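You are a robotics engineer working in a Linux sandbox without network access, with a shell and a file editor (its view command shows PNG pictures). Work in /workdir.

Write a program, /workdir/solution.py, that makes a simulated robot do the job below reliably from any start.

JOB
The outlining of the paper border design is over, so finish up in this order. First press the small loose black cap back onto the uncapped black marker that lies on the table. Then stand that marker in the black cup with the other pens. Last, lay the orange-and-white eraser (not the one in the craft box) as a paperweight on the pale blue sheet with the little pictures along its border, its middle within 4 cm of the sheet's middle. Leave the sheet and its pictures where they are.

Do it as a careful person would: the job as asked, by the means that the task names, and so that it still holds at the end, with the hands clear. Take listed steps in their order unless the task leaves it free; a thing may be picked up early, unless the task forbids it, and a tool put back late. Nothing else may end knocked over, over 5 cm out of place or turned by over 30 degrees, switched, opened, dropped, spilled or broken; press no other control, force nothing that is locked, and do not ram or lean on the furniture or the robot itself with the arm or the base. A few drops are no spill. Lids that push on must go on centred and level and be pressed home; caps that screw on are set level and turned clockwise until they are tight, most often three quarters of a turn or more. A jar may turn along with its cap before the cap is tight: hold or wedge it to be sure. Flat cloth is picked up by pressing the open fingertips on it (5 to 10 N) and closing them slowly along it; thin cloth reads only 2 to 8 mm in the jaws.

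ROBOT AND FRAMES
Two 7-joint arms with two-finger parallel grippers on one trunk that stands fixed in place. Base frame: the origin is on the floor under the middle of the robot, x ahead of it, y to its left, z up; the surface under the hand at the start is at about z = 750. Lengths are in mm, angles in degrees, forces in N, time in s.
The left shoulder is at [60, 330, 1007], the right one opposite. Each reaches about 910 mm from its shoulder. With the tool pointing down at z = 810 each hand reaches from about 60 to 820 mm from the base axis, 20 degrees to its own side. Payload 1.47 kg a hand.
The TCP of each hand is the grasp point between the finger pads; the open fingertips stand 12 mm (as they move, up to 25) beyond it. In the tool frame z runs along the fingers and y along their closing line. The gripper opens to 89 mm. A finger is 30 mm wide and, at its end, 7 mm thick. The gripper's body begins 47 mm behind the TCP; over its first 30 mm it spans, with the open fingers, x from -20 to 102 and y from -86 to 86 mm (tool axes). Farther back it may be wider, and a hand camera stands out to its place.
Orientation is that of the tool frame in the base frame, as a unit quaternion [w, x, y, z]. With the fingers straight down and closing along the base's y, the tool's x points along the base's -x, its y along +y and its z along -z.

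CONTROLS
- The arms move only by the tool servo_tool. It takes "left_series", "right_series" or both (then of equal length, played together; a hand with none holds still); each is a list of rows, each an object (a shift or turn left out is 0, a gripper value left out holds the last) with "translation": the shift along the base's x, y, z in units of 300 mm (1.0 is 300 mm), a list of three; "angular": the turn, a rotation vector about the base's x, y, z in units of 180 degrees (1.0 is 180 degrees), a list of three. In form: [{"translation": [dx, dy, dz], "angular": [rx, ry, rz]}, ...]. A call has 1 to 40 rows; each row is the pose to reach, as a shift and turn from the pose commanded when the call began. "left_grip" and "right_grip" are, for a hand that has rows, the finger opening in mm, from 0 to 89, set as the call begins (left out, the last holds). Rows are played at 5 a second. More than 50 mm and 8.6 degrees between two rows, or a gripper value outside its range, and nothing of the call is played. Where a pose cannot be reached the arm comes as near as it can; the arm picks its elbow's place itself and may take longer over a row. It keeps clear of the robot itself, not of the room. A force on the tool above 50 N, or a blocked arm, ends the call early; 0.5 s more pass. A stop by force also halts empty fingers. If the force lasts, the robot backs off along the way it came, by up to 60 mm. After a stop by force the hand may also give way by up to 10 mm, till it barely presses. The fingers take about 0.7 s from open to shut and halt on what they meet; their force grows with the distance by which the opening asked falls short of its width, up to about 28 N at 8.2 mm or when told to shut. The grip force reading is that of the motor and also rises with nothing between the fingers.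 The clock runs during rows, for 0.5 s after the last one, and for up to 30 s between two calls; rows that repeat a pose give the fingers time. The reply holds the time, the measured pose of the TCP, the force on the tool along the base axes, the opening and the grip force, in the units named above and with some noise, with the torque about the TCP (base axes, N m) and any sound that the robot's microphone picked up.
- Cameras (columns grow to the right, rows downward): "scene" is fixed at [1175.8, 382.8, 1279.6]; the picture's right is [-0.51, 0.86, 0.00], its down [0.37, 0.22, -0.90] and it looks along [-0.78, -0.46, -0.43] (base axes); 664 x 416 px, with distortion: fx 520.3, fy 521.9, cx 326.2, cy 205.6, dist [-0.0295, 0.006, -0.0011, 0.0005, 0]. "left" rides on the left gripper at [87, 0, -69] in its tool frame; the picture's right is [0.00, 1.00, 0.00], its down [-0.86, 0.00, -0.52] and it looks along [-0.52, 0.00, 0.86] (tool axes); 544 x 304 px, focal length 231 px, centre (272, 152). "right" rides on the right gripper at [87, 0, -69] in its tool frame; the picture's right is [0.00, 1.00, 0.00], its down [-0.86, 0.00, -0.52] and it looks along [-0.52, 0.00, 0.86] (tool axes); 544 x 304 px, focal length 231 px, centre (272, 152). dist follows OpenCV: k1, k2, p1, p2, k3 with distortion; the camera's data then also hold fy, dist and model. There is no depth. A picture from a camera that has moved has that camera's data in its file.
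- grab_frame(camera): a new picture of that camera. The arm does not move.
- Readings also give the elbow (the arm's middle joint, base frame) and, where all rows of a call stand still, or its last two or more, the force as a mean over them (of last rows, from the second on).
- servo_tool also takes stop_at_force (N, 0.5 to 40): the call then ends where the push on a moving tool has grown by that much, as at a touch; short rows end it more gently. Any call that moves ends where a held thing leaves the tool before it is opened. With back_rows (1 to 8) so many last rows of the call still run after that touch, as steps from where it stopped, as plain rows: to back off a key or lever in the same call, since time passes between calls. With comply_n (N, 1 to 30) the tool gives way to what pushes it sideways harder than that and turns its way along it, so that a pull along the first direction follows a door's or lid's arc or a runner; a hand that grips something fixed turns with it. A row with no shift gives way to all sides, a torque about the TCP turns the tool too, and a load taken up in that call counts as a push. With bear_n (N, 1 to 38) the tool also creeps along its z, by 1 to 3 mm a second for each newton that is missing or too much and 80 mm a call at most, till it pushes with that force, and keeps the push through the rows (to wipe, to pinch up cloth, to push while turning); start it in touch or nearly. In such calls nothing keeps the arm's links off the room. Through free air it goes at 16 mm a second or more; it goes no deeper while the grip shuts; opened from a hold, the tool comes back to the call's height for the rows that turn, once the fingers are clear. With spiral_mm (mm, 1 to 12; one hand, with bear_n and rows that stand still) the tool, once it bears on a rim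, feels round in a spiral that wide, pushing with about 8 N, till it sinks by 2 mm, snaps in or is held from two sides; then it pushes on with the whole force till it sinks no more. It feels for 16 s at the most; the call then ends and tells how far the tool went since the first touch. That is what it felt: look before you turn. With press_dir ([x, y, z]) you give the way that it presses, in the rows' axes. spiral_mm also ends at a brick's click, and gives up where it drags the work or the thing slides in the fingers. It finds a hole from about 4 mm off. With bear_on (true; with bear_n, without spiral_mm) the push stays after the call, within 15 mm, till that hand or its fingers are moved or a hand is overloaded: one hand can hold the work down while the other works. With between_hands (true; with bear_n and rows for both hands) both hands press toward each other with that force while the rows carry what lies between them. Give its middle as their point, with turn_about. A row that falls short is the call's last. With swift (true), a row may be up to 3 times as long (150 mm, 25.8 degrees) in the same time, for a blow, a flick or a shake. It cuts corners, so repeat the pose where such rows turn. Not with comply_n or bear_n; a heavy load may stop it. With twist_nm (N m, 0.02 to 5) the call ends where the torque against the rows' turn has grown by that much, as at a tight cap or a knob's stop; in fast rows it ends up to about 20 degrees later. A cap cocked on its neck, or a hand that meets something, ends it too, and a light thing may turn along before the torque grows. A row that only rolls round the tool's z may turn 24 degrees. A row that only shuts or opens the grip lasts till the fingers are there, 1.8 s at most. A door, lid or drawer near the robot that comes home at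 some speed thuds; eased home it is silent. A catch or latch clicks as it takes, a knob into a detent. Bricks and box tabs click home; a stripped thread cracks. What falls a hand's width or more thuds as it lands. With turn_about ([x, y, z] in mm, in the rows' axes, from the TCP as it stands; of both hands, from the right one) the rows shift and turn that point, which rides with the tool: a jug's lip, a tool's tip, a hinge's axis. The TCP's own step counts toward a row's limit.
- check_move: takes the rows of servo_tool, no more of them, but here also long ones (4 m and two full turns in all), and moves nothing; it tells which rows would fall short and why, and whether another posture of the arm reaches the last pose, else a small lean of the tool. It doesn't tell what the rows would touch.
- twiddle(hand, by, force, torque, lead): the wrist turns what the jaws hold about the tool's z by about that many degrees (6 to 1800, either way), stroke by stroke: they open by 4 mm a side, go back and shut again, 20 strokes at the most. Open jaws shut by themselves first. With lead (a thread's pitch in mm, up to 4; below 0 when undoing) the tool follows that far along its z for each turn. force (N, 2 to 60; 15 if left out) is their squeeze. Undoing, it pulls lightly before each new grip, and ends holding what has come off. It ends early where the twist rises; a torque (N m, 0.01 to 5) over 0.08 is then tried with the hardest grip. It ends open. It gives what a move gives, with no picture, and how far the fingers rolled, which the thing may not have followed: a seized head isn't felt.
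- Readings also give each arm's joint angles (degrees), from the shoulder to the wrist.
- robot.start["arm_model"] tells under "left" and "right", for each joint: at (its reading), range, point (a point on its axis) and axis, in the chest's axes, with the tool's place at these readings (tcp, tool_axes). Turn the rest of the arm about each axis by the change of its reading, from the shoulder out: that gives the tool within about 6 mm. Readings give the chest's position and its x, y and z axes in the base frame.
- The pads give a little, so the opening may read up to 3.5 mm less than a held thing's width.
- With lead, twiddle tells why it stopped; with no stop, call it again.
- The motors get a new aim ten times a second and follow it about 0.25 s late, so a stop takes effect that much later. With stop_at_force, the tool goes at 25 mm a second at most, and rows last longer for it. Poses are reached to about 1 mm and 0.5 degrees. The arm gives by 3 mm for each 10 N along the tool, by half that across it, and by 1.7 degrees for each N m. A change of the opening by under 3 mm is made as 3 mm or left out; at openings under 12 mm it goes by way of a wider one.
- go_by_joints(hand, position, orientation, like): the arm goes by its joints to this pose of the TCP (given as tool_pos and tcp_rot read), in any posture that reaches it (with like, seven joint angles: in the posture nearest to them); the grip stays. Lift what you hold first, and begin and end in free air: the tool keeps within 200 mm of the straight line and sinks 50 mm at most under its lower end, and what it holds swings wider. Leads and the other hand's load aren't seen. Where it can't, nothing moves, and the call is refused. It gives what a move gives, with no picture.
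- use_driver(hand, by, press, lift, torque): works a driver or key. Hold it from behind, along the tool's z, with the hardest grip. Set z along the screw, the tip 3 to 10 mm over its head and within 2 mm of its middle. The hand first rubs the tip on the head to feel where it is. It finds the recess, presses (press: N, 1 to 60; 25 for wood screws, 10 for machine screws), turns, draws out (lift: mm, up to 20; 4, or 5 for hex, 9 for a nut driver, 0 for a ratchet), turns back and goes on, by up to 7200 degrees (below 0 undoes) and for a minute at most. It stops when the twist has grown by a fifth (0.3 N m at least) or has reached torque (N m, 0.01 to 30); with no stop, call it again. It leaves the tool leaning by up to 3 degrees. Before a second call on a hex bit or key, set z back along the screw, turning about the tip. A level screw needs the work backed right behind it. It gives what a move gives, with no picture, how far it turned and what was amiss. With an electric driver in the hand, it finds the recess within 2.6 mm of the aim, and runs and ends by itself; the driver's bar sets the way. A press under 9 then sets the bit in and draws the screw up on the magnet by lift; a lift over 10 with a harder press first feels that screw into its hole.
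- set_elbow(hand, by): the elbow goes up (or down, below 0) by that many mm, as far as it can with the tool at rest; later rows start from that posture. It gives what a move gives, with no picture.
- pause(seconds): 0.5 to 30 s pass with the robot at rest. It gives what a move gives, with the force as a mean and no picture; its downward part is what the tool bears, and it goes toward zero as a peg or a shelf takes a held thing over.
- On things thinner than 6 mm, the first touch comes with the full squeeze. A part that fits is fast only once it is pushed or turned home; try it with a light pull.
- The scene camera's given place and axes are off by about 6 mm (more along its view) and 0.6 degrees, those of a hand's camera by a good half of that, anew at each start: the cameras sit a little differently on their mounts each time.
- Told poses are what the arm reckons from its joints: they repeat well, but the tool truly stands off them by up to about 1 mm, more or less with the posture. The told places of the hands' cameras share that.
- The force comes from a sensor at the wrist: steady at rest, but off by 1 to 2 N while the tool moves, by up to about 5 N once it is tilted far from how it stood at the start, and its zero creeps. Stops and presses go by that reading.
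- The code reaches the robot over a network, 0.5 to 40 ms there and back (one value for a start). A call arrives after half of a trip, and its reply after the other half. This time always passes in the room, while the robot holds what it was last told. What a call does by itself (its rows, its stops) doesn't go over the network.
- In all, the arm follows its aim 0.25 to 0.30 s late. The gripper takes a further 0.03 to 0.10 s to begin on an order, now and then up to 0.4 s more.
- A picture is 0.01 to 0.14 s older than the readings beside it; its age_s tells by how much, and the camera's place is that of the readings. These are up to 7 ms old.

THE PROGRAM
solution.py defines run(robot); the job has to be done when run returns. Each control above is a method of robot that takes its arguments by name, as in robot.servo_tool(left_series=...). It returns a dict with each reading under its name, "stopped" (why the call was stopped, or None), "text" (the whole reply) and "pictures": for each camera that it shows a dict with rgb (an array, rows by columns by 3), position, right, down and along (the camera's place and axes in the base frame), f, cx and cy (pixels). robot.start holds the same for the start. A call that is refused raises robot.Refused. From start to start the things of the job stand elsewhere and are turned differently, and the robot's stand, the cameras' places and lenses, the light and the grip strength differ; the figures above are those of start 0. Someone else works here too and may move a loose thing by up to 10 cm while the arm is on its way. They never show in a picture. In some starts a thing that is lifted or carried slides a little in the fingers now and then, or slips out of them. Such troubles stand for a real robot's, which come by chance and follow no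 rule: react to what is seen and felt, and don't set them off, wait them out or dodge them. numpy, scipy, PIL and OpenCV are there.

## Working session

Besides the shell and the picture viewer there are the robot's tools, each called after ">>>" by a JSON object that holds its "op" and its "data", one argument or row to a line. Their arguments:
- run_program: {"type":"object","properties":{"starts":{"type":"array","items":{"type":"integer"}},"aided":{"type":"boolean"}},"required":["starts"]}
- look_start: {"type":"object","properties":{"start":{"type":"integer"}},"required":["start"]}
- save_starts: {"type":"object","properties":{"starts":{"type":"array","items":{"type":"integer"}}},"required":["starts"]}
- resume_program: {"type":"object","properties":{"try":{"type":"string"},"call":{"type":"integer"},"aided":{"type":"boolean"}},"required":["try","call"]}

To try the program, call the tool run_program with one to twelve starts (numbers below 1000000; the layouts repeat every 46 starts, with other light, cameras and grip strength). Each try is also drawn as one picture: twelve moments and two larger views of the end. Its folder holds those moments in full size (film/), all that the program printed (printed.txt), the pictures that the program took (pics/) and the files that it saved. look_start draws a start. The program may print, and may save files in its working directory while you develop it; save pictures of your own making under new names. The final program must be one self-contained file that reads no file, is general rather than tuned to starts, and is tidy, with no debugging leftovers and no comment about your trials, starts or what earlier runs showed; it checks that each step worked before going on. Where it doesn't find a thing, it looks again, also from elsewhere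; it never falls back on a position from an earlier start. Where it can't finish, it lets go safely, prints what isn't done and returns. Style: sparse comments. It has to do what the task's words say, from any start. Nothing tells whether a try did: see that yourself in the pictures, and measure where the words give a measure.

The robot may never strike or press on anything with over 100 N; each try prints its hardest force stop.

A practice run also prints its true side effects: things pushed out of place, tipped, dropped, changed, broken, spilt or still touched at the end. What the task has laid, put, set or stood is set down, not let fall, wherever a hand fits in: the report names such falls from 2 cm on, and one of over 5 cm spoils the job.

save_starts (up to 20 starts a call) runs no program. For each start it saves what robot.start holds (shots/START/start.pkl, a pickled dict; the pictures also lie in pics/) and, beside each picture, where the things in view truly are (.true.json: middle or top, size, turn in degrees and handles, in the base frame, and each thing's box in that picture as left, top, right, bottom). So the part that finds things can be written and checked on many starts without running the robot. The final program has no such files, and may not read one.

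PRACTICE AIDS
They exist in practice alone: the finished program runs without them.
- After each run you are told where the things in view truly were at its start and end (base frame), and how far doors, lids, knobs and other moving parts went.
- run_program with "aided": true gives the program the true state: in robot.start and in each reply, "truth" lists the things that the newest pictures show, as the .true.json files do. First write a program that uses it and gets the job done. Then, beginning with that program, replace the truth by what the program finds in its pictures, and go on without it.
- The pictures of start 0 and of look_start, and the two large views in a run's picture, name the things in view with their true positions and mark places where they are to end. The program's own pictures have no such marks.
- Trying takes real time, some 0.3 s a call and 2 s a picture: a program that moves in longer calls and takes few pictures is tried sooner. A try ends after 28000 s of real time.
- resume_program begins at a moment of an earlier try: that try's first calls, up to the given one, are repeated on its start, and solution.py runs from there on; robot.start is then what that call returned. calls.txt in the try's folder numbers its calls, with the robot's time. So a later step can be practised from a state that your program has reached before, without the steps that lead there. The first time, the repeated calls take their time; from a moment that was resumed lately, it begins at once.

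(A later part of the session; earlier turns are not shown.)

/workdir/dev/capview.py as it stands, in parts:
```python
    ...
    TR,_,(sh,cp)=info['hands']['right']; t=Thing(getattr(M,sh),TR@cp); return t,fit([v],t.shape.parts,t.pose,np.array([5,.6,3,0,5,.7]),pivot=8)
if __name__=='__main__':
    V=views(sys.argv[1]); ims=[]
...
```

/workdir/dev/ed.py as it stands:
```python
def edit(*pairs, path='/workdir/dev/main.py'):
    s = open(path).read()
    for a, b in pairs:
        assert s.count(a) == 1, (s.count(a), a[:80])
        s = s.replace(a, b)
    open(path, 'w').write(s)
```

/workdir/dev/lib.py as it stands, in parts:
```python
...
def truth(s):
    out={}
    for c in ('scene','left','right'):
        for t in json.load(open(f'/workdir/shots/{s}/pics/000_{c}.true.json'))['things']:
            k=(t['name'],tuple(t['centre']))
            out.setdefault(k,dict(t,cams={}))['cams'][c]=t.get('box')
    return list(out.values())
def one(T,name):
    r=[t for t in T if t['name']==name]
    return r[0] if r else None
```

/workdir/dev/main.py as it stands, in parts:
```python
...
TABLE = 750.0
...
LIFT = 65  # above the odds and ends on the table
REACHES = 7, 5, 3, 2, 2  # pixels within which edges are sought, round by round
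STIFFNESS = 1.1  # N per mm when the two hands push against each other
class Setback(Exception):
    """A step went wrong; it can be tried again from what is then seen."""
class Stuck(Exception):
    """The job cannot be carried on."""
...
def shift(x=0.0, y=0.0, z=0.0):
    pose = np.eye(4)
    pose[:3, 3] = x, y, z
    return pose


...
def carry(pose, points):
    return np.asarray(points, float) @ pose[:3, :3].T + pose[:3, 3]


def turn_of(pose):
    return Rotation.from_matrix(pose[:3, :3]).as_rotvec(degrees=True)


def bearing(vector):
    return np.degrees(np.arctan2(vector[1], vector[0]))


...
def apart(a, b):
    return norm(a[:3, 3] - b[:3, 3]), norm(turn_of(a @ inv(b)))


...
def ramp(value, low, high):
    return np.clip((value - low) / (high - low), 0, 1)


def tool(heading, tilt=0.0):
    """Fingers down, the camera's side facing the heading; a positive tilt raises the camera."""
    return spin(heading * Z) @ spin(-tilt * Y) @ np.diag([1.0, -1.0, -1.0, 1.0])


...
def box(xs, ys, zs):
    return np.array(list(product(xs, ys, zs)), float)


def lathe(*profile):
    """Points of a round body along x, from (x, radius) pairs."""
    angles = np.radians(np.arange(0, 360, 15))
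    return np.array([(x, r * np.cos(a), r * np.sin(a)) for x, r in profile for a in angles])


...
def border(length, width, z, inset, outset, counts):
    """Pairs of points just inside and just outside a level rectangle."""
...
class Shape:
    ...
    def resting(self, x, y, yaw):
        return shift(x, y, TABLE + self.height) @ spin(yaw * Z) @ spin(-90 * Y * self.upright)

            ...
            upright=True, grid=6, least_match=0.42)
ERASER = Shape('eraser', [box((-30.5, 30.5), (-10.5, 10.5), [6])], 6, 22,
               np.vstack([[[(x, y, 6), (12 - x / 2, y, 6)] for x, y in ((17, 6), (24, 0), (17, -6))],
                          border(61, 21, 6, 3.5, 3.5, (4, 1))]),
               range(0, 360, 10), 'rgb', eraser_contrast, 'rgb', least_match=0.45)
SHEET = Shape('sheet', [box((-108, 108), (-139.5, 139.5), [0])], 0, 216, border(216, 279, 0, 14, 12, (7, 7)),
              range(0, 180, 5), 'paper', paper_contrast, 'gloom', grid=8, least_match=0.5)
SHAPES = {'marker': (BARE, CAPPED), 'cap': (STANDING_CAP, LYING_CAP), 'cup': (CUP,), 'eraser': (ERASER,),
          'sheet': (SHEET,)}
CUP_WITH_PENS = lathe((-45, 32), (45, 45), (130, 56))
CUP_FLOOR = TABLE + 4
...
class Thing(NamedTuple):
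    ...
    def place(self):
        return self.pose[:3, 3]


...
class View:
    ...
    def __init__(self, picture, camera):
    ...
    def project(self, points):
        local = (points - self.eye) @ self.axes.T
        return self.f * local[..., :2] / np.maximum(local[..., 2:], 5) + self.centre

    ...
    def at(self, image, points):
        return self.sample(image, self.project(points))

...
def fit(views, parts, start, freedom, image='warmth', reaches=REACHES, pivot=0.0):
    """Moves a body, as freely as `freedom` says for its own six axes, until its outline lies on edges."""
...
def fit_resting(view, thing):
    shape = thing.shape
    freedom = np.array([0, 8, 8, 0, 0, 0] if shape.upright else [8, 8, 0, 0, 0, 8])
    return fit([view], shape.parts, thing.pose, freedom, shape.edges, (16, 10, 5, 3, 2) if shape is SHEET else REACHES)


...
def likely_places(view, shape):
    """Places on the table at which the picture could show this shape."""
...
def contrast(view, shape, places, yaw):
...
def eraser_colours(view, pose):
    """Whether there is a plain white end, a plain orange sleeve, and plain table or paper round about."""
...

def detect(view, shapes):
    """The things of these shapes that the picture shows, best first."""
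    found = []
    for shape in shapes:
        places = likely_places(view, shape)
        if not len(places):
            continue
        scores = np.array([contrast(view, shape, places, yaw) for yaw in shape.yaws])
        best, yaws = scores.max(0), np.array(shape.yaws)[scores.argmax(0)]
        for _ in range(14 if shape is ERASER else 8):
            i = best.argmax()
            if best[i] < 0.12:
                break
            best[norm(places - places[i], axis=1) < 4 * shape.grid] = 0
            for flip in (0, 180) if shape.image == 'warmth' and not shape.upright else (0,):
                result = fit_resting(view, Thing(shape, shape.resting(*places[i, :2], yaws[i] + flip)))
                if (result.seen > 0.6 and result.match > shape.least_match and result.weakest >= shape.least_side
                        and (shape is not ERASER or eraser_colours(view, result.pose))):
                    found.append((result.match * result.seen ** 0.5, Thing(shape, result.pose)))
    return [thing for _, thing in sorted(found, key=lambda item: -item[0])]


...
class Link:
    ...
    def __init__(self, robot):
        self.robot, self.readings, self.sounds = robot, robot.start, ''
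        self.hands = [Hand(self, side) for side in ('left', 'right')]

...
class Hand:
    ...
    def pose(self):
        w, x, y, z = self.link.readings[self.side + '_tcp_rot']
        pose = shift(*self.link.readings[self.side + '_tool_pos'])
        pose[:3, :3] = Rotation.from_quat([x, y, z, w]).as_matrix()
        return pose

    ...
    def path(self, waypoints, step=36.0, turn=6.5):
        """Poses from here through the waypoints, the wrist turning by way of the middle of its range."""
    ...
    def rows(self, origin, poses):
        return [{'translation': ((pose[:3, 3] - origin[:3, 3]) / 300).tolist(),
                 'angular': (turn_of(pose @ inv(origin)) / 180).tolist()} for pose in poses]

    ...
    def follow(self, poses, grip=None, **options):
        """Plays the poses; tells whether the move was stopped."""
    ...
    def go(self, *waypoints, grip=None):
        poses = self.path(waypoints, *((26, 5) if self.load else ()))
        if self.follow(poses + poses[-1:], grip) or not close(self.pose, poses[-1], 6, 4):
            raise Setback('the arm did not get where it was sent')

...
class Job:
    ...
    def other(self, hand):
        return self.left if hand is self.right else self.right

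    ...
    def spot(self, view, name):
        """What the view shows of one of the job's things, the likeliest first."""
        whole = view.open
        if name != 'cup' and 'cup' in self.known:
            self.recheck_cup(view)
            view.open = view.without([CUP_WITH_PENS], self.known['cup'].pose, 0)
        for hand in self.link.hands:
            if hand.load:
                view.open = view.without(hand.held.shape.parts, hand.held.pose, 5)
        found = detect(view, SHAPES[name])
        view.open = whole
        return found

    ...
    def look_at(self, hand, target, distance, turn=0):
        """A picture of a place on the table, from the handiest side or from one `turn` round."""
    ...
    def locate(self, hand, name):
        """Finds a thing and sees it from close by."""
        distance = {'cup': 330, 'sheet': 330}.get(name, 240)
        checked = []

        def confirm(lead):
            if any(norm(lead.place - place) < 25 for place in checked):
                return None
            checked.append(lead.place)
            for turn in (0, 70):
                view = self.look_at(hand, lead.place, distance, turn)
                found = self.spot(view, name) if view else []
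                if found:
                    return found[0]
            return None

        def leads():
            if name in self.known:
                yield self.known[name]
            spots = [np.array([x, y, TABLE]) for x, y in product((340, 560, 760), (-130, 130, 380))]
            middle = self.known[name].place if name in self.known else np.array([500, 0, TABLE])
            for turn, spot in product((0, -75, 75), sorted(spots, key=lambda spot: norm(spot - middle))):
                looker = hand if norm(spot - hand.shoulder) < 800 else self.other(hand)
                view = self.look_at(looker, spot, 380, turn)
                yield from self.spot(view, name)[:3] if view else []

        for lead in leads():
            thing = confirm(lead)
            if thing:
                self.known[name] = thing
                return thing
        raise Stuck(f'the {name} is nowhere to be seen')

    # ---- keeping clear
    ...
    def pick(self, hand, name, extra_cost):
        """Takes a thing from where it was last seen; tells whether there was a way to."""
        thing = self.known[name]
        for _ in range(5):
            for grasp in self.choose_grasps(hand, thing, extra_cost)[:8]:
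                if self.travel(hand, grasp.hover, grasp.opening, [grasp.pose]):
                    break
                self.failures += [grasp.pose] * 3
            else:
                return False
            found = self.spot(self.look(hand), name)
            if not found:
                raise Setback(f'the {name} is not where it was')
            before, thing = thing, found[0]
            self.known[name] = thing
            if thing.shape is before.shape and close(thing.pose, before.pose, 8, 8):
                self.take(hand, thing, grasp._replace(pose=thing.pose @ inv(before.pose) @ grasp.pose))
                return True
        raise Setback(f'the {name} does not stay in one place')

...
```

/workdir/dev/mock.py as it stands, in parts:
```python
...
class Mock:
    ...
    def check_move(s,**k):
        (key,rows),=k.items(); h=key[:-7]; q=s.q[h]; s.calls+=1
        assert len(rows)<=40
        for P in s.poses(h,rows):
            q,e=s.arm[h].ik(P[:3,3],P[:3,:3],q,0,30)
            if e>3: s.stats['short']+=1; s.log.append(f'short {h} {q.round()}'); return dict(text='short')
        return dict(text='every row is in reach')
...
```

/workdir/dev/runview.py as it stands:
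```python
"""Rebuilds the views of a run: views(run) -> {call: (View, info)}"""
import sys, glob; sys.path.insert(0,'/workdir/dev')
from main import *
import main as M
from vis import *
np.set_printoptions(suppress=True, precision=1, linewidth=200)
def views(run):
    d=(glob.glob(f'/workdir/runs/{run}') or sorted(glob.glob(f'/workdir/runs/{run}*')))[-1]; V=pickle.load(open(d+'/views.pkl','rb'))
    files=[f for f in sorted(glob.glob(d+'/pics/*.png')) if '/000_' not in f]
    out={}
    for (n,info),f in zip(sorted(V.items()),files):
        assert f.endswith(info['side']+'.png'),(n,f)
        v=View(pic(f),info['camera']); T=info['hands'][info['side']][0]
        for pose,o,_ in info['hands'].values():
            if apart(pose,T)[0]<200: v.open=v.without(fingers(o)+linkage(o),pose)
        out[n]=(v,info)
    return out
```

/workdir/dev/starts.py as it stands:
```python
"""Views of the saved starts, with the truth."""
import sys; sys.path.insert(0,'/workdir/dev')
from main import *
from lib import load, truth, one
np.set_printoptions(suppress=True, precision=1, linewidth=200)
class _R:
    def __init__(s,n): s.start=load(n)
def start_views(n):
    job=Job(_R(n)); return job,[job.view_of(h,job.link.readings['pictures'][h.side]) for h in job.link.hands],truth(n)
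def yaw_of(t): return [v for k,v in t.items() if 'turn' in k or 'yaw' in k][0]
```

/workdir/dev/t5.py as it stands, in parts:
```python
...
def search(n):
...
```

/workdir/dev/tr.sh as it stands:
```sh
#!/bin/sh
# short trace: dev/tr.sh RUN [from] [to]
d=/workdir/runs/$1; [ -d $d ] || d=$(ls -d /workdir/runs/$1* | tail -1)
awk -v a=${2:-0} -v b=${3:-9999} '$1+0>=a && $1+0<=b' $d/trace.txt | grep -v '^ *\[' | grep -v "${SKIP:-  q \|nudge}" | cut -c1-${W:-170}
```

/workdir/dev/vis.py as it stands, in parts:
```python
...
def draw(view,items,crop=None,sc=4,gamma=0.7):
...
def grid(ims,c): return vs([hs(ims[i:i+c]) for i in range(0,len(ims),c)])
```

View /workdir/pics/g.png

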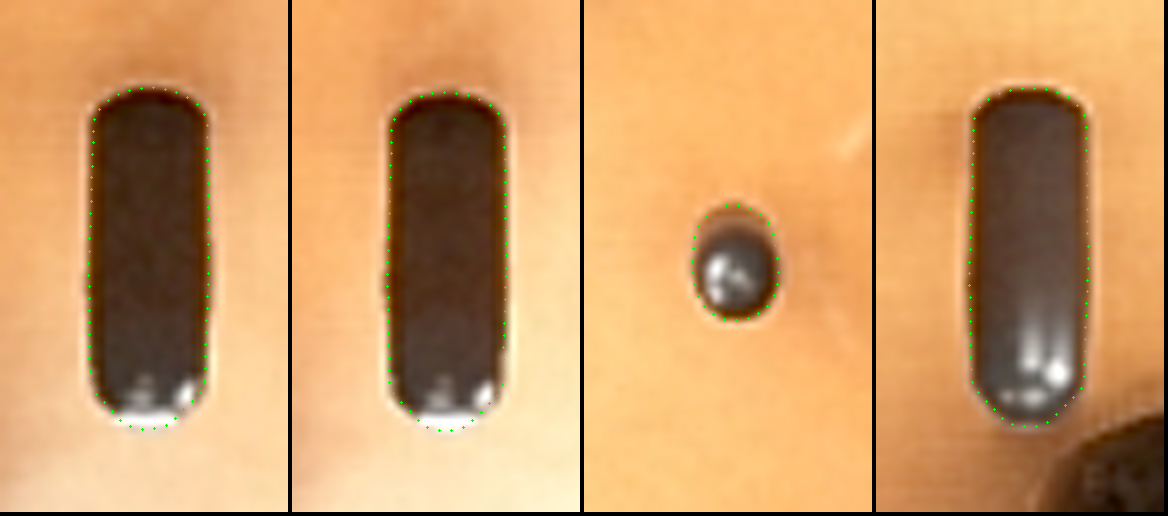

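```bash
cd /workdir && SKIP='nudge\|  q \|feel' W=170 sh dev/tr.sh 020_start34 94 112; cat > dev/t10.py <<'E'
import sys; sys.path.insert(0,'/workdir/dev')
from runview import *
def colours(view,pose):
    def patch(points, share):
        points = carry(pose, points)
        colours = view.at(view.rgb, points)[view.at(view.open, points) > 0.5]
        if len(colours) < len(points) / 2: return np.zeros(3), np.inf
        colour = np.median(colours, axis=0)
        return colour, np.percentile(norm(colours - colour, axis=1), share)
    return patch(box((13, 17, 21, 25), (-6, -2, 2, 6), [6]), 70),patch(box(range(-24, 2, 5), (-6.5, 6.5), [6]), 70),patch(border(61, 21, -6, 0, 16, (5, 2))[:, 1], 50)
if __name__=='__main__':
    V=views('020_start34'); ims=[]
    for k in (99,102,105,108):
        v,info=V[k]
        t=Thing(ERASER,ERASER.resting(269,-97,19))
        r=fit_resting(v,t); print(k,r.pose[:3,3],r[1:], contrast(v,ERASER,r.pose[None,:3,3],bearing(r.pose[:3,0])),eraser_colours(v,r.pose),colours(v,r.pose))
        pl=likely_places(v,ERASER); print(len(pl),norm(pl-r.pose[:3,3],axis=1).min())
        u,w=v.project(r.pose[:3,3]).astype(int)
        ims.append(draw(v,[(t.shape.parts,r.pose)],crop=(max(u-50,0),max(w-50,0),u+50,w+50),sc=3,gamma=1))
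    cv2.imwrite('pics/g.png',grid(ims,4))
E
python3 dev/t10.py
```

```text
 94   travel right [[ 785.3 -161.9  983.6] h13 l22] 89 = True
 95   spot view95 sheet = (<SHEET [ 785.4 -156.2  750. ] y4> <SHEET [ 787.4 -188.2  750. ] y4>)
 95 > locate right eraser
 98   travel right [[280.8 -90.1 901.4] h48 l10] 89 = True
 99   spot view99 eraser = ()
101   travel right [[267.3 -86.3 901.4] h118 l10] 89 = True
102   spot view102 eraser = ()
104   travel right [[ 391.8  -95.2 1026.1] h36 l10] 89 = True
105   spot view105 eraser = (<ERASER [268.3 -97.  756. ] y19>)
107   travel right [[ 374.   182.3 1026.1] h59 l10] 89 = True
108   spot view108 eraser = (<ERASER [267.  -93.3 756. ] y6>)
110   travel right [[ 618.6 -108.5 1026.1] h22 l10] 89 = True
111   spot view111 eraser = (<ERASER [265.6 -96.3 756. ] y19> <ERASER [266.4 -96.3 756. ] y22>)
99 [268.3 -95.5 756. ] (1.0, np.float64(0.4212099917423407), np.float64(0.1277577353721815)) [1.] True ((array([213.9, 215.5, 212.4], dtype=float32), np.float32(1.3284179)), (array([214. , 172.9,  99.4], dtype=float32), np.float32(13.45647)), (array([205.1, 126.9,  62.3], dtype=float32), np.float32(16.763796)))
423 1.379549941206827
102 [267.8 -96.5 756. ] (1.0, np.float64(0.3500072710190125), np.float64(0.1439880045756051)) [1.] True ((array([234.4, 236.4, 232.6], dtype=float32), np.float32(1.230525)), (array([233.7, 191.5, 116.4], dtype=float32), np.float32(10.548189)), (array([224.3, 139.4,  68.2], dtype=float32), np.float32(18.1217)))
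771 0.9481081891115916
105 [268.5 -97.  756. ] (1.0, np.float64(0.6938120639268326), np.float64(0.3179385537150621)) [1.] True ((array([233.2, 234.1, 230. ], dtype=float32), np.float32(1.6214603)), (array([232.1, 184. , 102. ], dtype=float32), np.float32(16.064903)), (array([222.4, 137.6,  66.3], dtype=float32), np.float32(17.279806)))
732 1.7478133154917026
108 [268.7 -99.3 756. ] (1.0, np.float64(0.7280083845081278), np.float64(0.373823510819081)) [0.8] True ((array([246. , 246.5, 241.9], dtype=float32), np.float32(2.845625)), (array([247.2, 192.5, 105.8], dtype=float32), np.float32(16.30971)), (array([231.5, 144.1,  71.8], dtype=float32), np.float32(12.264419)))
4484 1.3465117142034086
```

View /workdir/pics/g.png

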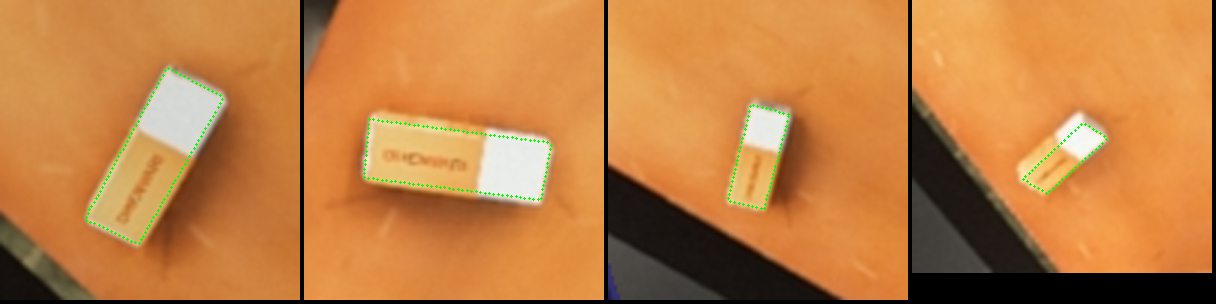

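```bash
cd /workdir && cat dev/lib.py | head -30; python3 - <<'E'
import sys; sys.path.insert(0,'dev')
from lib import *
import collections
print(collections.Counter(str(one(truth(n),'eraser')['size']) for n in range(60) if one(truth(n),'eraser')))
print(one(truth(34),'eraser'))
E
grep -h "take.*ERASER" -B1 -A6 runs/0{19,20}*/trace.txt | grep -i "width\|open\|spot" | head -20
```

```text
import pickle, json, numpy as np, cv2
def load(s):
    return pickle.load(open(f'/workdir/shots/{s}/start.pkl','rb'))
def truth(s):
    out={}
    for c in ('scene','left','right'):
        for t in json.load(open(f'/workdir/shots/{s}/pics/000_{c}.true.json'))['things']:
            k=(t['name'],tuple(t['centre']))
            out.setdefault(k,dict(t,cams={}))['cams'][c]=t.get('box')
    return list(out.values())
def one(T,name):
    r=[t for t in T if t['name']==name]
    return r[0] if r else None
Counter({'[62.0, 22.0, 12.0]': 60})
{'name': 'eraser', 'centre': [269.0, -97.0, 756.0], 'size': [62.0, 22.0, 12.0], 'yaw': 19.0, 'tilt': 0, 'foot_top_z': [750.0, 762.0], 'box': [363, 281, 398, 292], 'cams': {'scene': [363, 281, 398, 292], 'left': [82, 0, 122, 40], 'right': [311, 0, 334, 42]}}
135   spot view135 eraser = (<ERASER [501.9  49.3 756. ] y-160> <ERASER [501.9  49.3 756. ] y-160>)
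142   spot view142 eraser = (<ERASER [ 499.7 -211.8  756. ] y-178> <ERASER [ 499.7 -211.8  756. ] y-178>)
100   spot view100 eraser = (<ERASER [ 268.7 -100.1  756. ] y-120>)
114   spot view114 eraser = (<ERASER [ 488.8 -213.5  756. ] y84>)
152   spot view152 eraser = (<ERASER [ 256.3 -153.9  756. ] y123>)
225   spot view225 eraser = (<ERASER [478. 116. 756.] y34>)
138   spot view138 eraser = (<ERASER [334.5 -51.4 756. ] y113> <ERASER [334.5 -51.3 756. ] y114>)
156   spot view156 eraser = (<ERASER [335.7 -50.4 756. ] y107> <ERASER [335.7 -50.3 756. ] y107>)
131   spot view131 eraser = (<ERASER [508.8  52.6 756. ] y58>)
124   spot view124 eraser = (<ERASER [379.6 -85.  756. ] y-11> <ERASER [379.5 -85.  756. ] y-11>)
127   spot view127 eraser = (<ERASER [542.3 -96.4 756. ] y32>)
125   spot view125 eraser = (<ERASER [488.2  72.8 756. ] y-170>)
149   spot view149 eraser = (<ERASER [ 571.4 -118.5  756. ] y-5>)
```

```bash
cd /workdir && cat > dev/t11.py <<'E'
import sys,re; sys.path.insert(0,'/workdir/dev')
from runview import *
import os
def cases():
    for d in sorted(glob.glob('/workdir/runs/0[12]*')):
        if not os.path.exists(d+'/views.pkl') or not os.path.exists(d+'/trace.txt'): continue
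        L=[(int(m[1]),[float(x) for x in m[2].split()],float(m[3])) for m in re.finditer(r'spot view(\d+) eraser = \(<ERASER \[([^\]]*)\] y(-?\d+)>',open(d+'/trace.txt').read())]
        if '020_start34' in d: L=[(99,[269,-97,0],19),(102,[269,-97,0],19)]+L[:3]
        if not L: continue
        try: V=views(os.path.basename(d))
        except Exception as e: continue
        for k,p,y in L:
            if k in V: yield os.path.basename(d),k,V[k][0],Thing(ERASER,ERASER.resting(p[0],p[1],y))
if __name__=='__main__':
    C=list(cases()); pickle.dump(C,open('/tmp/er.pkl','wb')) if 0 else None
    sizes=[(61,21,6),(62,22,6),(63,23,6),(64,24,6)]
    R=[]
    for d,k,v,t in C:
        r=[fit([v],[box((-l/2,l/2),(-w/2,w/2),[z])],t.pose,np.array([8,8,0,0,0,8]),'rgb').match for l,w,z in sizes]
        r+=[fit([v],[box((-l/2,l/2),(-w/2,w/2),[-6,6])],t.pose,np.array([8,8,0,0,0,8]),'rgb').match for l,w,z in sizes[:3]]
        R.append(r); print(d,k,int(norm(v.eye-t.place)),np.round(100*np.array(r)))
    print(np.mean(R,0)*100,np.min(R,0)*100)
E
python3 dev/t11.py
```

```text
012_start0 697 239 [58. 81. 81. 66. 68. 68. 39.]
012_start0 744 177 [64. 89. 76. 45. 80. 78. 54.]
015_start1 125 239 [55. 81. 86. 68. 85. 92. 71.]
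015_start1 130 183 [61. 91. 73. 41. 61. 91. 73.]
015_start2 150 239 [66. 93. 89. 61. 63. 48. 43.]
015_start2 153 186 [73. 95. 66. 36. 80. 91. 59.]
015_start2 175 239 [68. 75. 72. 56. 77. 77. 66.]
018_start3 108 239 [63. 86. 88. 66. 75. 85. 76.]
018_start3 111 174 [49. 69. 73. 61. 83. 81. 48.]
018_start3 131 241 [49. 56. 62. 58. 61. 63. 57.]
018_start3 134 175 [74. 68. 64. 57. 72. 75. 43.]
018_start3 137 173 [51. 66. 62. 60. 70. 79. 47.]
018_start3 155 239 [68. 75. 70. 64. 83. 79. 59.]
018_start5 266 240 [69. 92. 87. 59. 74. 80. 73.]
018_start5 269 179 [82. 90. 59. 41. 79. 49. 35.]
018_start5 287 240 [69. 68. 66. 69. 77. 72. 67.]
019_start14 129 239 [79. 97. 81. 51. 79. 97. 81.]
019_start14 132 128 [62. 69. 54. 39. 77. 60. 37.]
019_start14 135 182 [68. 94. 68. 37. 68. 94. 68.]
019_start14 154 239 [79. 82. 63. 55. 79. 82. 63.]
019_start17 139 240 [65. 91. 88. 61. 71. 81. 73.]
019_start17 142 186 [73. 92. 70. 49. 53. 42. 50.]
019_start17 162 299 [89. 88. 71. 55. 89. 88. 71.]
019_start23 97 239 [79. 94. 79. 52. 89. 79. 57.]
019_start23 100 181 [77. 90. 59. 45. 82. 52. 40.]
019_start23 120 239 [76. 60. 53. 75. 62. 79. 63.]
019_start39 111 239 [72. 95. 88. 60. 54. 44. 57.]
019_start39 114 188 [69. 95. 69. 36. 68. 94. 67.]
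019_start39 134 240 [84. 79. 68. 53. 84. 78. 58.]
019_start4 136 396 [50. 50. 53. 55. 57. 51. 48.]
019_start4 145 411 [79. 82. 82. 75. 76. 80. 76.]
019_start4 149 240 [58. 80. 76. 63. 68. 89. 41.]
019_start4 152 186 [70. 91. 69. 36. 70. 91. 69.]
019_start4 173 239 [95. 83. 55. 45. 89. 66. 60.]
019_start44 222 238 [55. 76. 82. 84. 61. 86. 90.]
019_start44 225 184 [50. 85. 85. 48. 50. 85. 85.]
019_start44 244 239 [82. 76. 62. 43. 82. 76. 62.]
020_start0 135 238 [60. 82. 81. 64. 68. 62. 39.]
020_start0 138 189 [75. 93. 62. 40. 77. 93. 62.]
020_start0 153 239 [67. 93. 88. 62. 61. 48. 43.]
020_start0 156 187 [72. 89. 70. 38. 82. 90. 56.]
020_start0 176 239 [78. 89. 61. 49. 78. 87. 62.]
020_start1 126 238 [58. 82. 86. 63. 85. 88. 66.]
020_start1 131 194 [76. 87. 69. 43. 76. 87. 69.]
020_start1 153 239 [58. 72. 72. 59. 76. 74. 58.]
020_start15 121 237 [55. 83. 85. 68. 84. 69. 44.]
020_start15 124 185 [61. 91. 80. 47. 66. 81. 72.]
020_start15 143 239 [81. 77. 66. 42. 79. 74. 61.]
020_start29 124 240 [62. 85. 85. 63. 72. 85. 74.]
020_start29 127 184 [71. 93. 69. 42. 74. 93. 66.]
020_start29 146 239 [73. 71. 67. 61. 74. 73. 67.]
020_start31 122 239 [67. 95. 86. 57. 76. 97. 82.]
020_start31 125 176 [70. 92. 69. 35. 70. 92. 69.]
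020_start31 144 239 [84. 70. 52. 31. 83. 74. 48.]
020_start34 99 239 [42. 71. 89. 82. 81. 84. 67.]
020_start34 102 239 [35. 57. 53. 61. 88. 89. 69.]
020_start34 105 395 [69. 88. 95. 91. 74. 81. 79.]
020_start34 108 508 [48. 48. 49. 49. 97. 94. 82.]
020_start34 111 547 [75. 89. 94. 94. 77. 75. 69.]
020_start9 142 481 [76. 93. 93. 74. 83. 81. 71.]
020_start9 146 240 [53. 81. 91. 73. 82. 79. 61.]
020_start9 149 195 [76. 93. 72. 44. 69. 80. 62.]
020_start9 170 239 [66. 76. 71. 53. 74. 70. 66.]
[67.3 82.  73.1 55.7 74.6 77.8 61.8] [35.  48.  48.7 31.2 49.8 41.6 34.9]
```

```bash
cd /workdir && cat dev/build.sh; cat dev/trace.py; cat > /tmp/probe.py <<'E'

def run(robot):
    job=Job.__new__(Job)
    robot.start['pictures']={s:robot.grab_frame(camera=s)['pictures'][s] for s in ('left','right')}
    job.__init__(robot)
    L,R=job.left,job.right
    print(L.joints,R.joints,robot.start['arm_model']['left']['range'] if 'arm_model' in robot.start else None)
    goal=shift(403.2,156.1,874)@tool(-95,72)
    def chk(name,way,step=2):
        poses=L.path(way)[::-step][::-1]
        print(name,len(poses),robot.check_move(left_series=L.rows(L.pose,poses))['text'][:400])
    p=L.pose[:3,3]
    chk('direct',[goal]); chk('direct1',[goal],1) if len(L.path([goal]))<=40 else 0
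    chk('turn first',[shift(*p)@tool(-95),goal])
    chk('turn to az',[shift(*p)@tool(0),goal])
    chk('home',[shift(400,280,880)@tool(0),goal])
    chk('home2',[shift(430,330,900)@tool(0),goal])
    chk('above',[shift(403,200,874)@tool(-95),goal])
    L.go(shift(*p)@tool(0)); print(L.joints); chk('direct',[goal])
    L.go(shift(400,330,874)@tool(0)); print(L.joints); chk('direct',[goal])
E
cat dev/main.py /tmp/probe.py > solution.py
```

```text
#!/bin/sh
cd /workdir
if [ "$1" = clean ]; then cp dev/main.py solution.py; else cat dev/main.py dev/trace.py > solution.py; fi
python -c "import solution" && echo built


# ---- development trace
import functools as _ft, time as _time, traceback as _tb
np.set_printoptions(suppress=True, precision=1, linewidth=200)
_J = {}
def _fmt(a):
    if isinstance(a, Hand): return a.side
    if isinstance(a, Thing): return f'<{[k for k,v in globals().items() if v is a.shape][0]} {a.place} y{bearing(a.pose[:3,0]):.0f}>'
    if isinstance(a, Grasp): return f'<G c{a.cost:.1f} {_fmt(a.pose)} w{a.width}>'
    if isinstance(a, np.ndarray) and a.shape == (4, 4):
        l, h = lean_and_heading(a); return f'[{a[:3,3]} h{h:.0f} l{norm(l):.0f}]'
    if isinstance(a, np.ndarray) and a.size > 6: return f'array{a.shape}'
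    if isinstance(a, Fit): return f'Fit({a.pose[:3,3]} {a.seen:.2f} {a.match:.2f} {a.weakest:.2f})'
    if isinstance(a, (list, tuple)): return '(' + ' '.join(_fmt(x) for x in a[:2]) + (f' +{len(a)-2})' if len(a) > 2 else ')')
    if isinstance(a, View): return f'view{getattr(a,"n","")}'
    if callable(a): return 'fn'
    return f'{a:.1f}' if isinstance(a, float) else str(a)
def _log(*a):
    with open('trace.txt', 'a') as f: print(f'{_J.get("n",0):3d}', *a, file=f)
def _wrap(owner, name, before=False):
    fn = getattr(owner, name) if owner else globals()[name]
    @_ft.wraps(fn)
    def w(*a, **k):
        args = ' '.join(_fmt(x) for x in (a[1:] if owner is Job else a))
        if before: _log('>', name, args)
        try: r = fn(*a, **k)
        except (Setback, Stuck) as e:
            if not getattr(e, 'told', 0): _log('!!', name, e); e.told = 1
            raise
        if not before: _log(' ', name, args, '=', _fmt(r))
        return r
    setattr(owner, name, w) if owner else globals().__setitem__(name, w)
for _n in 'locate take put_down meet line_up put_cap_on press_home hand_over stand_in_cup marker_in_cup park measure_marker'.split(): _wrap(Job, _n, True)
for _n in 'spot travel'.split(): _wrap(Job, _n)
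_wrap(Hand, 'feel'); _wrap(None, 'free_spot')
_fh = fit_held
def fit_held(views, thing, pivot, least=0.6):
    p = _fh(views, thing, pivot, least)
    r = fit(views, thing.shape.parts, thing.pose if p is None else p, np.array([5, .6, 3, 0, 5, .7]), pivot=pivot)
    d = inv(thing.pose) @ r.pose
    _log('  fit_held', _fmt(views), _fmt(thing), 'ok' if p is not None else 'NONE', 'd', carry(d, pivot * X) - pivot * X, turn_of(d), f'{r.seen:.2f} {r.match:.2f}')
    return p
_nudge = Hand.nudge
def _n2(self, offset):
    _nudge(self, offset); R = self.pose[:3, :3]
    _log('  nudge', self.side, R.T @ offset, 'F', R.T @ self.force, self.link.readings.get('heard', ''))
Hand.nudge = _n2
class _Robot:
    def __init__(s, r): s.r, s.start, s.Refused, s.log = r, r.start, r.Refused, []
    def __getattr__(s, name):
        def call(**k):
            _J['n'] = _J.get('n', 0) + 1
            try: r = getattr(s.r, name)(**k)
            except s.r.Refused as e: _log('  REFUSED', name, e); raise
            if name == 'check_move' and 'every row' not in r['text']: _log('  check:', r['text'][:260].replace('\n', ' '))
            if name == 'servo_tool' and (r['stopped'] or r.get('heard')) and 'stop_at_force' not in k: _log('  stopped:', r['stopped'], r.get('heard'))
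            if name in ('servo_tool', 'set_elbow', 'go_by_joints'):
                for h in ('left', 'right'):
                    q = np.array(r[h + '_joint angles'])
                    if np.abs(q - _J.get(h, 0)).max() > 8: _J[h] = q; _log('      q', h, np.round(q).astype(int), name if name != 'servo_tool' else '')
            return r
        return call
_look = Job.look
def _look2(self, hand):
    v = _look(self, hand); v.n = _J['n']
    _J.setdefault('views', {})[v.n] = dict(side=hand.side, camera=hand.pose @ hand.mount, known={k: (t.shape.name, t.pose) for k, t in self.known.items()},
        hands={h.side: (h.pose, h.opening, h.load and ([k for k, x in globals().items() if x is h.load.shape][0], h.load.pose)) for h in self.link.hands})
    return v
Job.look = _look2
_run = run
def run(robot):
    import pickle
    t = _time.process_time()
    try: _run(_Robot(robot))
    except Exception: _log(_tb.format_exc()); raise
    finally:
        pickle.dump(_J.get('views'), open('views.pkl', 'wb')); print('cpu', round(_time.process_time() - t), 'calls', _J.get('n'))
```

>>> {"op": "resume_program", "data": {
  "try": "020_start33",
  "call": 239
}}

```text
start 33: the program ran to its end; ended at 358 s after 12 calls; force stops 0; side effects: marker black is still touched; marker black/cap is still touched; picture: runs/021_start33/film.png
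truly, at the start (base frame, mm): permanent marker middle [387.0, 180.0, 756.0], turned 90.0 degrees; pen cup middle [482.0, 8.0, 796.0], turned 13.0 degrees; eraser middle [665.0, -170.0, 756.0], turned 126.0 degrees; border sheet middle [787.0, -155.0, 750.0], its own corners [[904.0, -287.0, 750.0], [886.0, -9.0, 750.0], [670.0, -23.0, 750.0], [689.0, -302.0, 750.0]], 100% lying open; felt pen cap middle [464.0, 46.0, 894.0], turned -169.0 degrees; felt pen cap middle [449.0, 32.0, 886.0], turned -118.0 degrees; whiteboard marker cap middle [464.0, 6.0, 871.0], turned -49.0 degrees; paint marker cap middle [474.0, -8.0, 864.0], turned 47.0 degrees; felt pen cap middle [482.0, 49.0, 888.0], turned 142.0 degrees; gel pen cap middle [501.0, 43.0, 882.0], turned 95.0 degrees; highlighter cap middle [493.0, -4.0, 848.0], turned 162.0 degrees; ballpoint pen cap middle [514.0, 32.0, 876.0], turned 50.0 degrees; whiteboard marker middle [464.0, 6.0, 818.0], turned -49.0 degrees; paint marker middle [474.0, -8.0, 815.0], turned 47.0 degrees; felt pen middle [456.0, 26.0, 826.0], turned -118.0 degrees; pencil middle [516.0, 14.0, 840.0], turned 2.0 degrees
truly, at the end (base frame, mm): permanent marker middle [389.0, 330.0, 854.0], turned -88.0 degrees; pen cup middle [482.0, 8.0, 796.0], turned 13.0 degrees; eraser middle [665.0, -170.0, 756.0], turned 126.0 degrees; border sheet middle [787.0, -155.0, 750.0], its own corners [[904.0, -287.0, 750.0], [886.0, -9.0, 750.0], [670.0, -23.0, 750.0], [689.0, -302.0, 750.0]], 100% lying open; permanent marker cap middle [398.0, 92.0, 1005.0], turned 5.0 degrees; felt pen cap middle [464.0, 46.0, 894.0], turned -169.0 degrees; felt pen cap middle [449.0, 32.0, 886.0], turned -118.0 degrees; felt pen cap middle [482.0, 49.0,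 888.0], turned 142.0 degrees; rubber roller middle [534.0, 334.0, 762.0], turned 98.0 degrees; roller drum middle [525.0, 400.0, 766.0], turned to 0.6 degrees (shut 0.0, open 360.0); gel pen cap middle [501.0, 43.0, 882.0], turned 95.0 degrees; whiteboard marker cap middle [464.0, 6.0, 871.0], turned -49.0 degrees; ballpoint pen cap middle [514.0, 32.0, 876.0], turned 50.0 degrees; paint marker cap middle [474.0, -8.0, 864.0], turned 47.0 degrees; highlighter cap middle [493.0, -4.0, 848.0], turned 162.0 degrees; felt pen middle [467.0, 37.0, 830.0], turned -169.0 degrees
truly, parts that move: roller drum turns from 0 (shut) to 360 (open) degrees: 0.6 at the start, 0.6 to 0.6 on the way, 0.6 at the end; box latch turns from 0 (shut) to 128 (open) degrees: 128 at the start, 128 to 128 on the way, 128 at the end; binder clip jaw turns from 0 (shut) to 35 (open) degrees: -0 at the start, -0 to -0 on the way, -0 at the end; binder clip jaw turns from 0 (shut) to 35 (open) degrees: -0 at the start, -0 to -0 on the way, -0 at the end; binder clip jaw turns from 0 (shut) to 35 (open) degrees: -0 at the start, -0 to -0 on the way, -0 at the end; binder clip jaw turns from 0 (shut) to 35 (open) degrees: -0 at the start, -0 to -0 on the way, -0 at the end; binder clip jaw turns from 0 (shut) to 35 (open) degrees: -0 at the start, -0 to -0 on the way, -0 at the end
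[-24.1, -27.0, 15.4, 164.7, 10.8, 41.8, 80.5] [38.0, 0.2, 9.2, 112.1, 13.3, 53.8, 45.8] [[-175.0, 175.0], [-116.0, 118.0], [-175.0, 175.0], [-3.0, 181.0], [-175.0, 175.0], [-95.0, 178.0], [-175.0, 175.0]]
direct 21 left hand would fall short: row 19, 20, 21 (row 19: the arm would meet the other arm; short by 1.0 mm and 44.0 degrees; another posture of the arm reaches the last pose)
turn first 21 left hand would fall short: row 14, 15, 16, 17, 18, 19, 20, 21 (row 14: joint 2, 7 at its end (1 is at the shoulder); short by 2.0 mm and 26.0 degrees; another posture of the arm reaches the last pose)
turn to az 21 left hand would fall short: row 19, 20, 21 (row 19: the arm would meet the other arm; short by 2.0 mm and 41.0 degrees; another posture of the arm reaches the last pose)
home 21 left hand would fall short: row 19, 20, 21 (row 19: the arm would meet the other arm; short by 1.0 mm and 44.0 degrees; another posture of the arm reaches the last pose)
home2 21 left hand would fall short: row 19, 20, 21 (row 19: the arm would meet the other arm; short by 2.0 mm and 43.0 degrees; another posture of the arm reaches the last pose)
above 21 left hand would fall short: row 14, 15, 16, 17, 18, 19, 20, 21 (row 14: joint 2, 7 at its end (1 is at the shoulder); short by 3.0 mm and 58.0 degrees; another posture of the arm reaches the last pose)
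[-6.5, -26.2, -4.3, 165.0, -2.8, 41.0, -8.2]
direct 13 every row is in reach
[-1.5, -17.3, 1.7, 151.2, 0.5, 46.0, -0.3]
direct 13 every row is in reach
```

```bash
cd /workdir && python3 - <<'E'
import sys; sys.path.insert(0,'dev')
from ed import edit
edit(("""    def rows(self, origin, poses):
        return [{'translation': ((pose[:3, 3] - origin[:3, 3]) / 300).tolist(),
                 'angular': (turn_of(pose @ inv(origin)) / 180).tolist()} for pose in poses]
""","""    @staticmethod
    def rows(origin, poses):
        rows, last = [], np.zeros(3)
        for pose in poses:
            turn = turn_of(pose @ inv(origin))
            if norm(turn - last) > 180:  # keep counting past a half turn
                turn *= 1 - 360 / norm(turn)
            rows.append({'translation': ((pose[:3, 3] - origin[:3, 3]) / 300).tolist(), 'angular': (turn / 180).tolist()})
            last = turn
        return rows
"""))
E
cat > /tmp/probe.py <<'E'

def run(robot):
    job=Job.__new__(Job)
    robot.start['pictures']={s:robot.grab_frame(camera=s)['pictures'][s] for s in ('left','right')}
    job.__init__(robot)
    L,R=job.left,job.right
    goal=shift(403.2,156.1,874)@tool(-95,72)
    def chk(name,way,step=2):
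        poses=L.path(way)[::-step][::-1]
        print(name,len(poses),L.rows(L.pose,poses)[-1],robot.check_move(left_series=L.rows(L.pose,poses))['text'][:400])
    chk('direct',[goal])
    p=L.pose[:3,3]
    print(L.follow(L.path([shift(*p)@tool(125)],36,7)), L.joints)
    poses=L.path([shift(420,330,880)@tool(-100,10)],36,7.2); print(len(poses),L.rows(L.pose,poses)[-1])
    chk('turn',[poses[-1]])
    print(L.follow(poses), L.joints, apart(L.pose,poses[-1]))
E
cat dev/main.py /tmp/probe.py > solution.py
```

```text
(no output)
```

>>> {"op": "resume_program", "data": {
  "try": "020_start33",
  "call": 239
}}

```text
start 33: the program ran to its end; ended at 361 s after 6 calls; force stops 0; side effects: marker black is still touched; marker black/cap is still touched; picture: runs/022_start33/film.png
truly, at the start (base frame, mm): permanent marker middle [387.0, 180.0, 756.0], turned 90.0 degrees; pen cup middle [482.0, 8.0, 796.0], turned 13.0 degrees; eraser middle [665.0, -170.0, 756.0], turned 126.0 degrees; border sheet middle [787.0, -155.0, 750.0], its own corners [[904.0, -287.0, 750.0], [886.0, -9.0, 750.0], [670.0, -23.0, 750.0], [689.0, -302.0, 750.0]], 100% lying open; felt pen cap middle [464.0, 46.0, 894.0], turned -169.0 degrees; felt pen cap middle [449.0, 32.0, 886.0], turned -118.0 degrees; whiteboard marker cap middle [464.0, 6.0, 871.0], turned -49.0 degrees; paint marker cap middle [474.0, -8.0, 864.0], turned 47.0 degrees; felt pen cap middle [482.0, 49.0, 888.0], turned 142.0 degrees; gel pen cap middle [501.0, 43.0, 882.0], turned 95.0 degrees; highlighter cap middle [493.0, -4.0, 848.0], turned 162.0 degrees; ballpoint pen cap middle [514.0, 32.0, 876.0], turned 50.0 degrees; whiteboard marker middle [464.0, 6.0, 818.0], turned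 -49.0 degrees; paint marker middle [474.0, -8.0, 815.0], turned 47.0 degrees; felt pen middle [456.0, 26.0, 826.0], turned -118.0 degrees; pencil middle [516.0, 14.0, 840.0], turned 2.0 degrees
truly, at the end (base frame, mm): permanent marker middle [423.0, 350.0, 828.0], turned -114.0 degrees; pen cup middle [482.0, 8.0, 796.0], turned 13.0 degrees; eraser middle [665.0, -170.0, 756.0], turned 126.0 degrees; border sheet middle [787.0, -155.0, 750.0], its own corners [[904.0, -287.0, 750.0], [886.0, -9.0, 750.0], [670.0, -23.0, 750.0], [689.0, -302.0, 750.0]], 100% lying open; permanent marker cap middle [398.0, 92.0, 1005.0], turned 6.0 degrees; felt pen cap middle [464.0, 46.0, 894.0], turned -169.0 degrees; felt pen cap middle [449.0, 32.0, 886.0], turned -118.0 degrees; felt pen cap middle [482.0, 49.0, 888.0], turned 142.0 degrees; rubber roller middle [534.0, 334.0, 762.0], turned 98.0 degrees; roller drum middle [525.0, 400.0, 766.0], turned to 0.6 degrees (shut 0.0, open 360.0); gel pen cap middle [501.0, 43.0, 882.0], turned 95.0 degrees; whiteboard marker cap middle [464.0, 6.0, 871.0], turned -49.0 degrees; ballpoint pen cap middle [514.0, 32.0, 876.0], turned 50.0 degrees; paint marker cap middle [474.0, -8.0, 864.0], turned 47.0 degrees; highlighter cap middle [493.0, -4.0, 848.0], turned 162.0 degrees; felt pen middle [467.0, 37.0, 830.0], turned -169.0 degrees
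truly, parts that move: roller drum turns from 0 (shut) to 360 (open) degrees: 0.6 at the start, 0.6 to 0.6 on the way, 0.6 at the end
direct 21 {'translation': [0.23033333333333322, -0.7450000000000001, 0.11233333333333348], 'angular': [0.022572170748561802, -0.6292809564989592, -0.8551100867998689]} every row is in reach
False [-28.9, -27.4, 21.2, 164.3, 13.8, 42.3, 104.8]
33 {'translation': [0.2826666666666667, -0.16566666666666663, 0.1320000000000001], 'angular': [0.025909434570339864, -0.11121705659028572, -1.244198918409322]}
turn 19 {'translation': [0.2826666666666667, -0.16566666666666663, 0.1320000000000001], 'angular': [0.025909434570193315, -0.11121705658962665, -1.2441989184093951]} every row is in reach
False [10.5, -12.8, -15.2, 145.3, 8.3, 49.5, -109.9] (np.float64(0.7681145747868356), np.float64(0.35077678964406644))
```

```bash
cd /workdir && python3 - <<'E'
import sys; sys.path.insert(0,'dev')
from ed import edit
edit(
("""ERASER = Shape('eraser', [box((-30.5, 30.5), (-10.5, 10.5), [6])], 6, 22,""",
 """ERASER = Shape('eraser', [box((-31, 31), (-11, 11), (-6, 6))], 6, 22,"""),
("""    return fit([view], shape.parts, thing.pose, freedom, shape.edges, (16, 10, 5, 3, 2) if shape is SHEET else REACHES)
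""","""    reaches = (16, 10, 5, 3, 2) if shape is SHEET else REACHES
    outlines = [shape.parts] + [[ERASER_TOP]] * (shape is ERASER)  # its sides may be lost in shadow
    return max((fit([view], parts, thing.pose, freedom, shape.edges, reaches) for parts in outlines),
               key=lambda result: result.match)
"""),
("""CUP_WITH_PENS = lathe(""","""ERASER_TOP = box((-31.2, 31.2), (-11.2, 11.2), [6])
CUP_WITH_PENS = lathe("""),
("""def detect(view, shapes):
    \"\"\"The things of these shapes that the picture shows, best first.\"\"\"
    found = []
""","""def detect(view, shapes, expected=None):
    \"\"\"The things of these shapes that the picture shows, best first; those far from the expected one count less.\"\"\"
    found = []
"""),
("""                if (result.seen > 0.6 and result.match > shape.least_match and result.weakest >= shape.least_side
                        and (shape is not ERASER or eraser_colours(view, result.pose))):
                    found.append((result.match * result.seen ** 0.5, Thing(shape, result.pose)))
""","""                away = norm(result.pose[:2, 3] - expected.place[:2]) if expected else np.inf
                whole = result.weakest >= shape.least_side or (away < 10 and result.match > 0.75)
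                if (result.seen > 0.6 and result.match > shape.least_match and whole
                        and (shape is not ERASER or eraser_colours(view, result.pose))):
                    score = result.match * result.seen ** 0.5 - 0.2 * ramp(away, NEARBY, 2 * NEARBY)
                    found.append((score, Thing(shape, result.pose)))
"""),
("""REACHES = 7,""","""NEARBY = 130
REACHES = 7,"""),
("""        found = detect(view, SHAPES[name])
""","""        found = detect(view, SHAPES[name], self.known.get(name))
"""),
("""        distance = {'cup': 330, 'sheet': 330}.get(name, 240)
        checked = []

        def confirm(lead):
            if any(norm(lead.place - place) < 25 for place in checked):
                return None
            checked.append(lead.place)
            for turn in (0, 70):
                view = self.look_at(hand, lead.place, distance, turn)
                found = self.spot(view, name) if view else []
                if found:
                    return found[0]
            return None

        def leads():
            if name in self.known:
                yield self.known[name]
            spots = [np.array([x, y, TABLE]) for x, y in product((340, 560, 760), (-130, 130, 380))]
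            middle = self.known[name].place if name in self.known else np.array([500, 0, TABLE])
            for turn, spot in product((0, -75, 75), sorted(spots, key=lambda spot: norm(spot - middle))):
                looker = hand if norm(spot - hand.shoulder) < 800 else self.other(hand)
                view = self.look_at(looker, spot, 380, turn)
                yield from self.spot(view, name)[:3] if view else []

        for lead in leads():
            thing = confirm(lead)
            if thing:
                self.known[name] = thing
                return thing
        raise Stuck(f'the {name} is nowhere to be seen')
""","""        def search(place, distance, turn):
            looker = hand if norm(place - hand.shoulder) < 850 else self.other(hand)
            view = self.look_at(looker, place, distance, turn)
            return self.spot(view, name) if view else []

        leads = [self.known[name].place] if name in self.known else []
        middle = leads[0] if leads else np.array([500, 0, TABLE])
        spots = sorted(box((340, 560, 760), (-130, 130, 380), [TABLE]), key=lambda spot: norm(spot - middle))
        for turn in (0, -75, 75):
            checked = []
            for spot in spots:
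                leads = leads or [thing.place for thing in search(spot, 380, turn)[:3]]
                while leads:
                    lead = leads.pop(0)
                    if any(norm(lead - place) < 25 for place in checked):
                        continue
                    checked.append(lead)
                    for aside in (turn, turn + 70):
                        found = search(lead, 330 if name in ('cup', 'sheet') else 240, aside)
                        if found and norm(found[0].place - lead) < NEARBY:
                            self.known[name] = found[0]
                            return found[0]
                        leads += [thing.place for thing in found[:1]]
        raise Stuck(f'the {name} is nowhere to be seen')
"""),
("""            if not found:
                raise Setback(f'the {name} is not where it was')
""","""            if not found or norm(found[0].place - thing.place) > NEARBY:
                raise Setback(f'the {name} is not where it was')
"""),
)
E
grep -n "spot in spots" -A3 dev/main.py; cat dev/t9.py; cat dev/t6.py
```

```text
774:            for spot in spots:
775-                leads = leads or [thing.place for thing in search(spot, 380, turn)[:3]]
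776-                while leads:
777-                    lead = leads.pop(0)
"""How much of the ring round the cup can be grasped from"""
import sys; sys.path.insert(0,'dev')
from mock import *
def f(a):
    n,shape=a[0],globals()[a[1]]; rng=np.random.default_rng(n)
    R=Mock(n,0,0,0); job=Job(R); job.known=dict(cup=R.w['cup']); c=R.w['cup'].place; out=[]
    while len(out)<40:
        d,an=rng.uniform(36,130),rng.uniform(0,6.3); t=Thing(shape,shape.resting(c[0]+d*np.cos(an),c[1]+d*np.sin(an),rng.uniform(0,360)))
        b=shape.balls(); near=(norm(carry(t.pose,b[:,:3])[:,:2]-c[:2],axis=1)-b[:,3]).min()
        if near<31: continue
        out.append((d,any(job.choose_grasps(h,t,lambda *a:0) for h in job.link.hands)))
    return out
if __name__=='__main__':
    from multiprocessing import Pool
    with Pool(2) as p:
        for s in ('CAPPED','LYING_CAP','STANDING_CAP','ERASER'):
            r=np.array(sum(p.map(f,[(n,s) for n in range(0,46,6)]),[]))
            print(s,[f'{lo}:{r[(r[:,0]>=lo)&(r[:,0]<lo+15),1].mean():.2f}' for lo in range(36,125,15)])
import sys,time; sys.path.insert(0,'dev')
from starts import *
def f(n):
    job,vs_,T=start_views(n); out=[]
    for name,key,sh in (('eraser','eraser',ERASER),('sheet','border sheet',SHEET)):
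        e=one(T,key)
        for v,h in zip(vs_,'LR'):
            t=time.process_time(); found=detect(v,[sh]); t=time.process_time()-t
            vis=e is not None and fit_resting(v,Thing(sh,sh.resting(*e['centre'][:2],yaw_of(e) if sh is ERASER else 4))).seen>.9
            err=[round(norm(x.place[:2]-e['centre'][:2])) if e else 999 for x in found]
            out.append((name,n,h,vis,err,t))
    return out
if __name__=='__main__':
    from multiprocessing import Pool
    R=sum(Pool(2).map(f,range(60)),[])
    for name in ('eraser','sheet'):
        r=[x for x in R if x[0]==name]
        print(name,'visible',sum(x[3] for x in r),'t',max(x[5] for x in r),'errs',np.percentile([x[4][0] for x in r if x[4] and x[4][0]<25],[50,90,100]))
        print(' missed',[x[1:3] for x in r if x[3] and not x[4]])
        print(' wrong first',[(x[1],x[2],int(x[3]),x[4]) for x in r if x[4] and x[4][0]>=25])
        print(' false later',[(x[1],x[2],x[4]) for x in r if x[4] and x[4][0]<25 and max(x[4])>25][:12])
```

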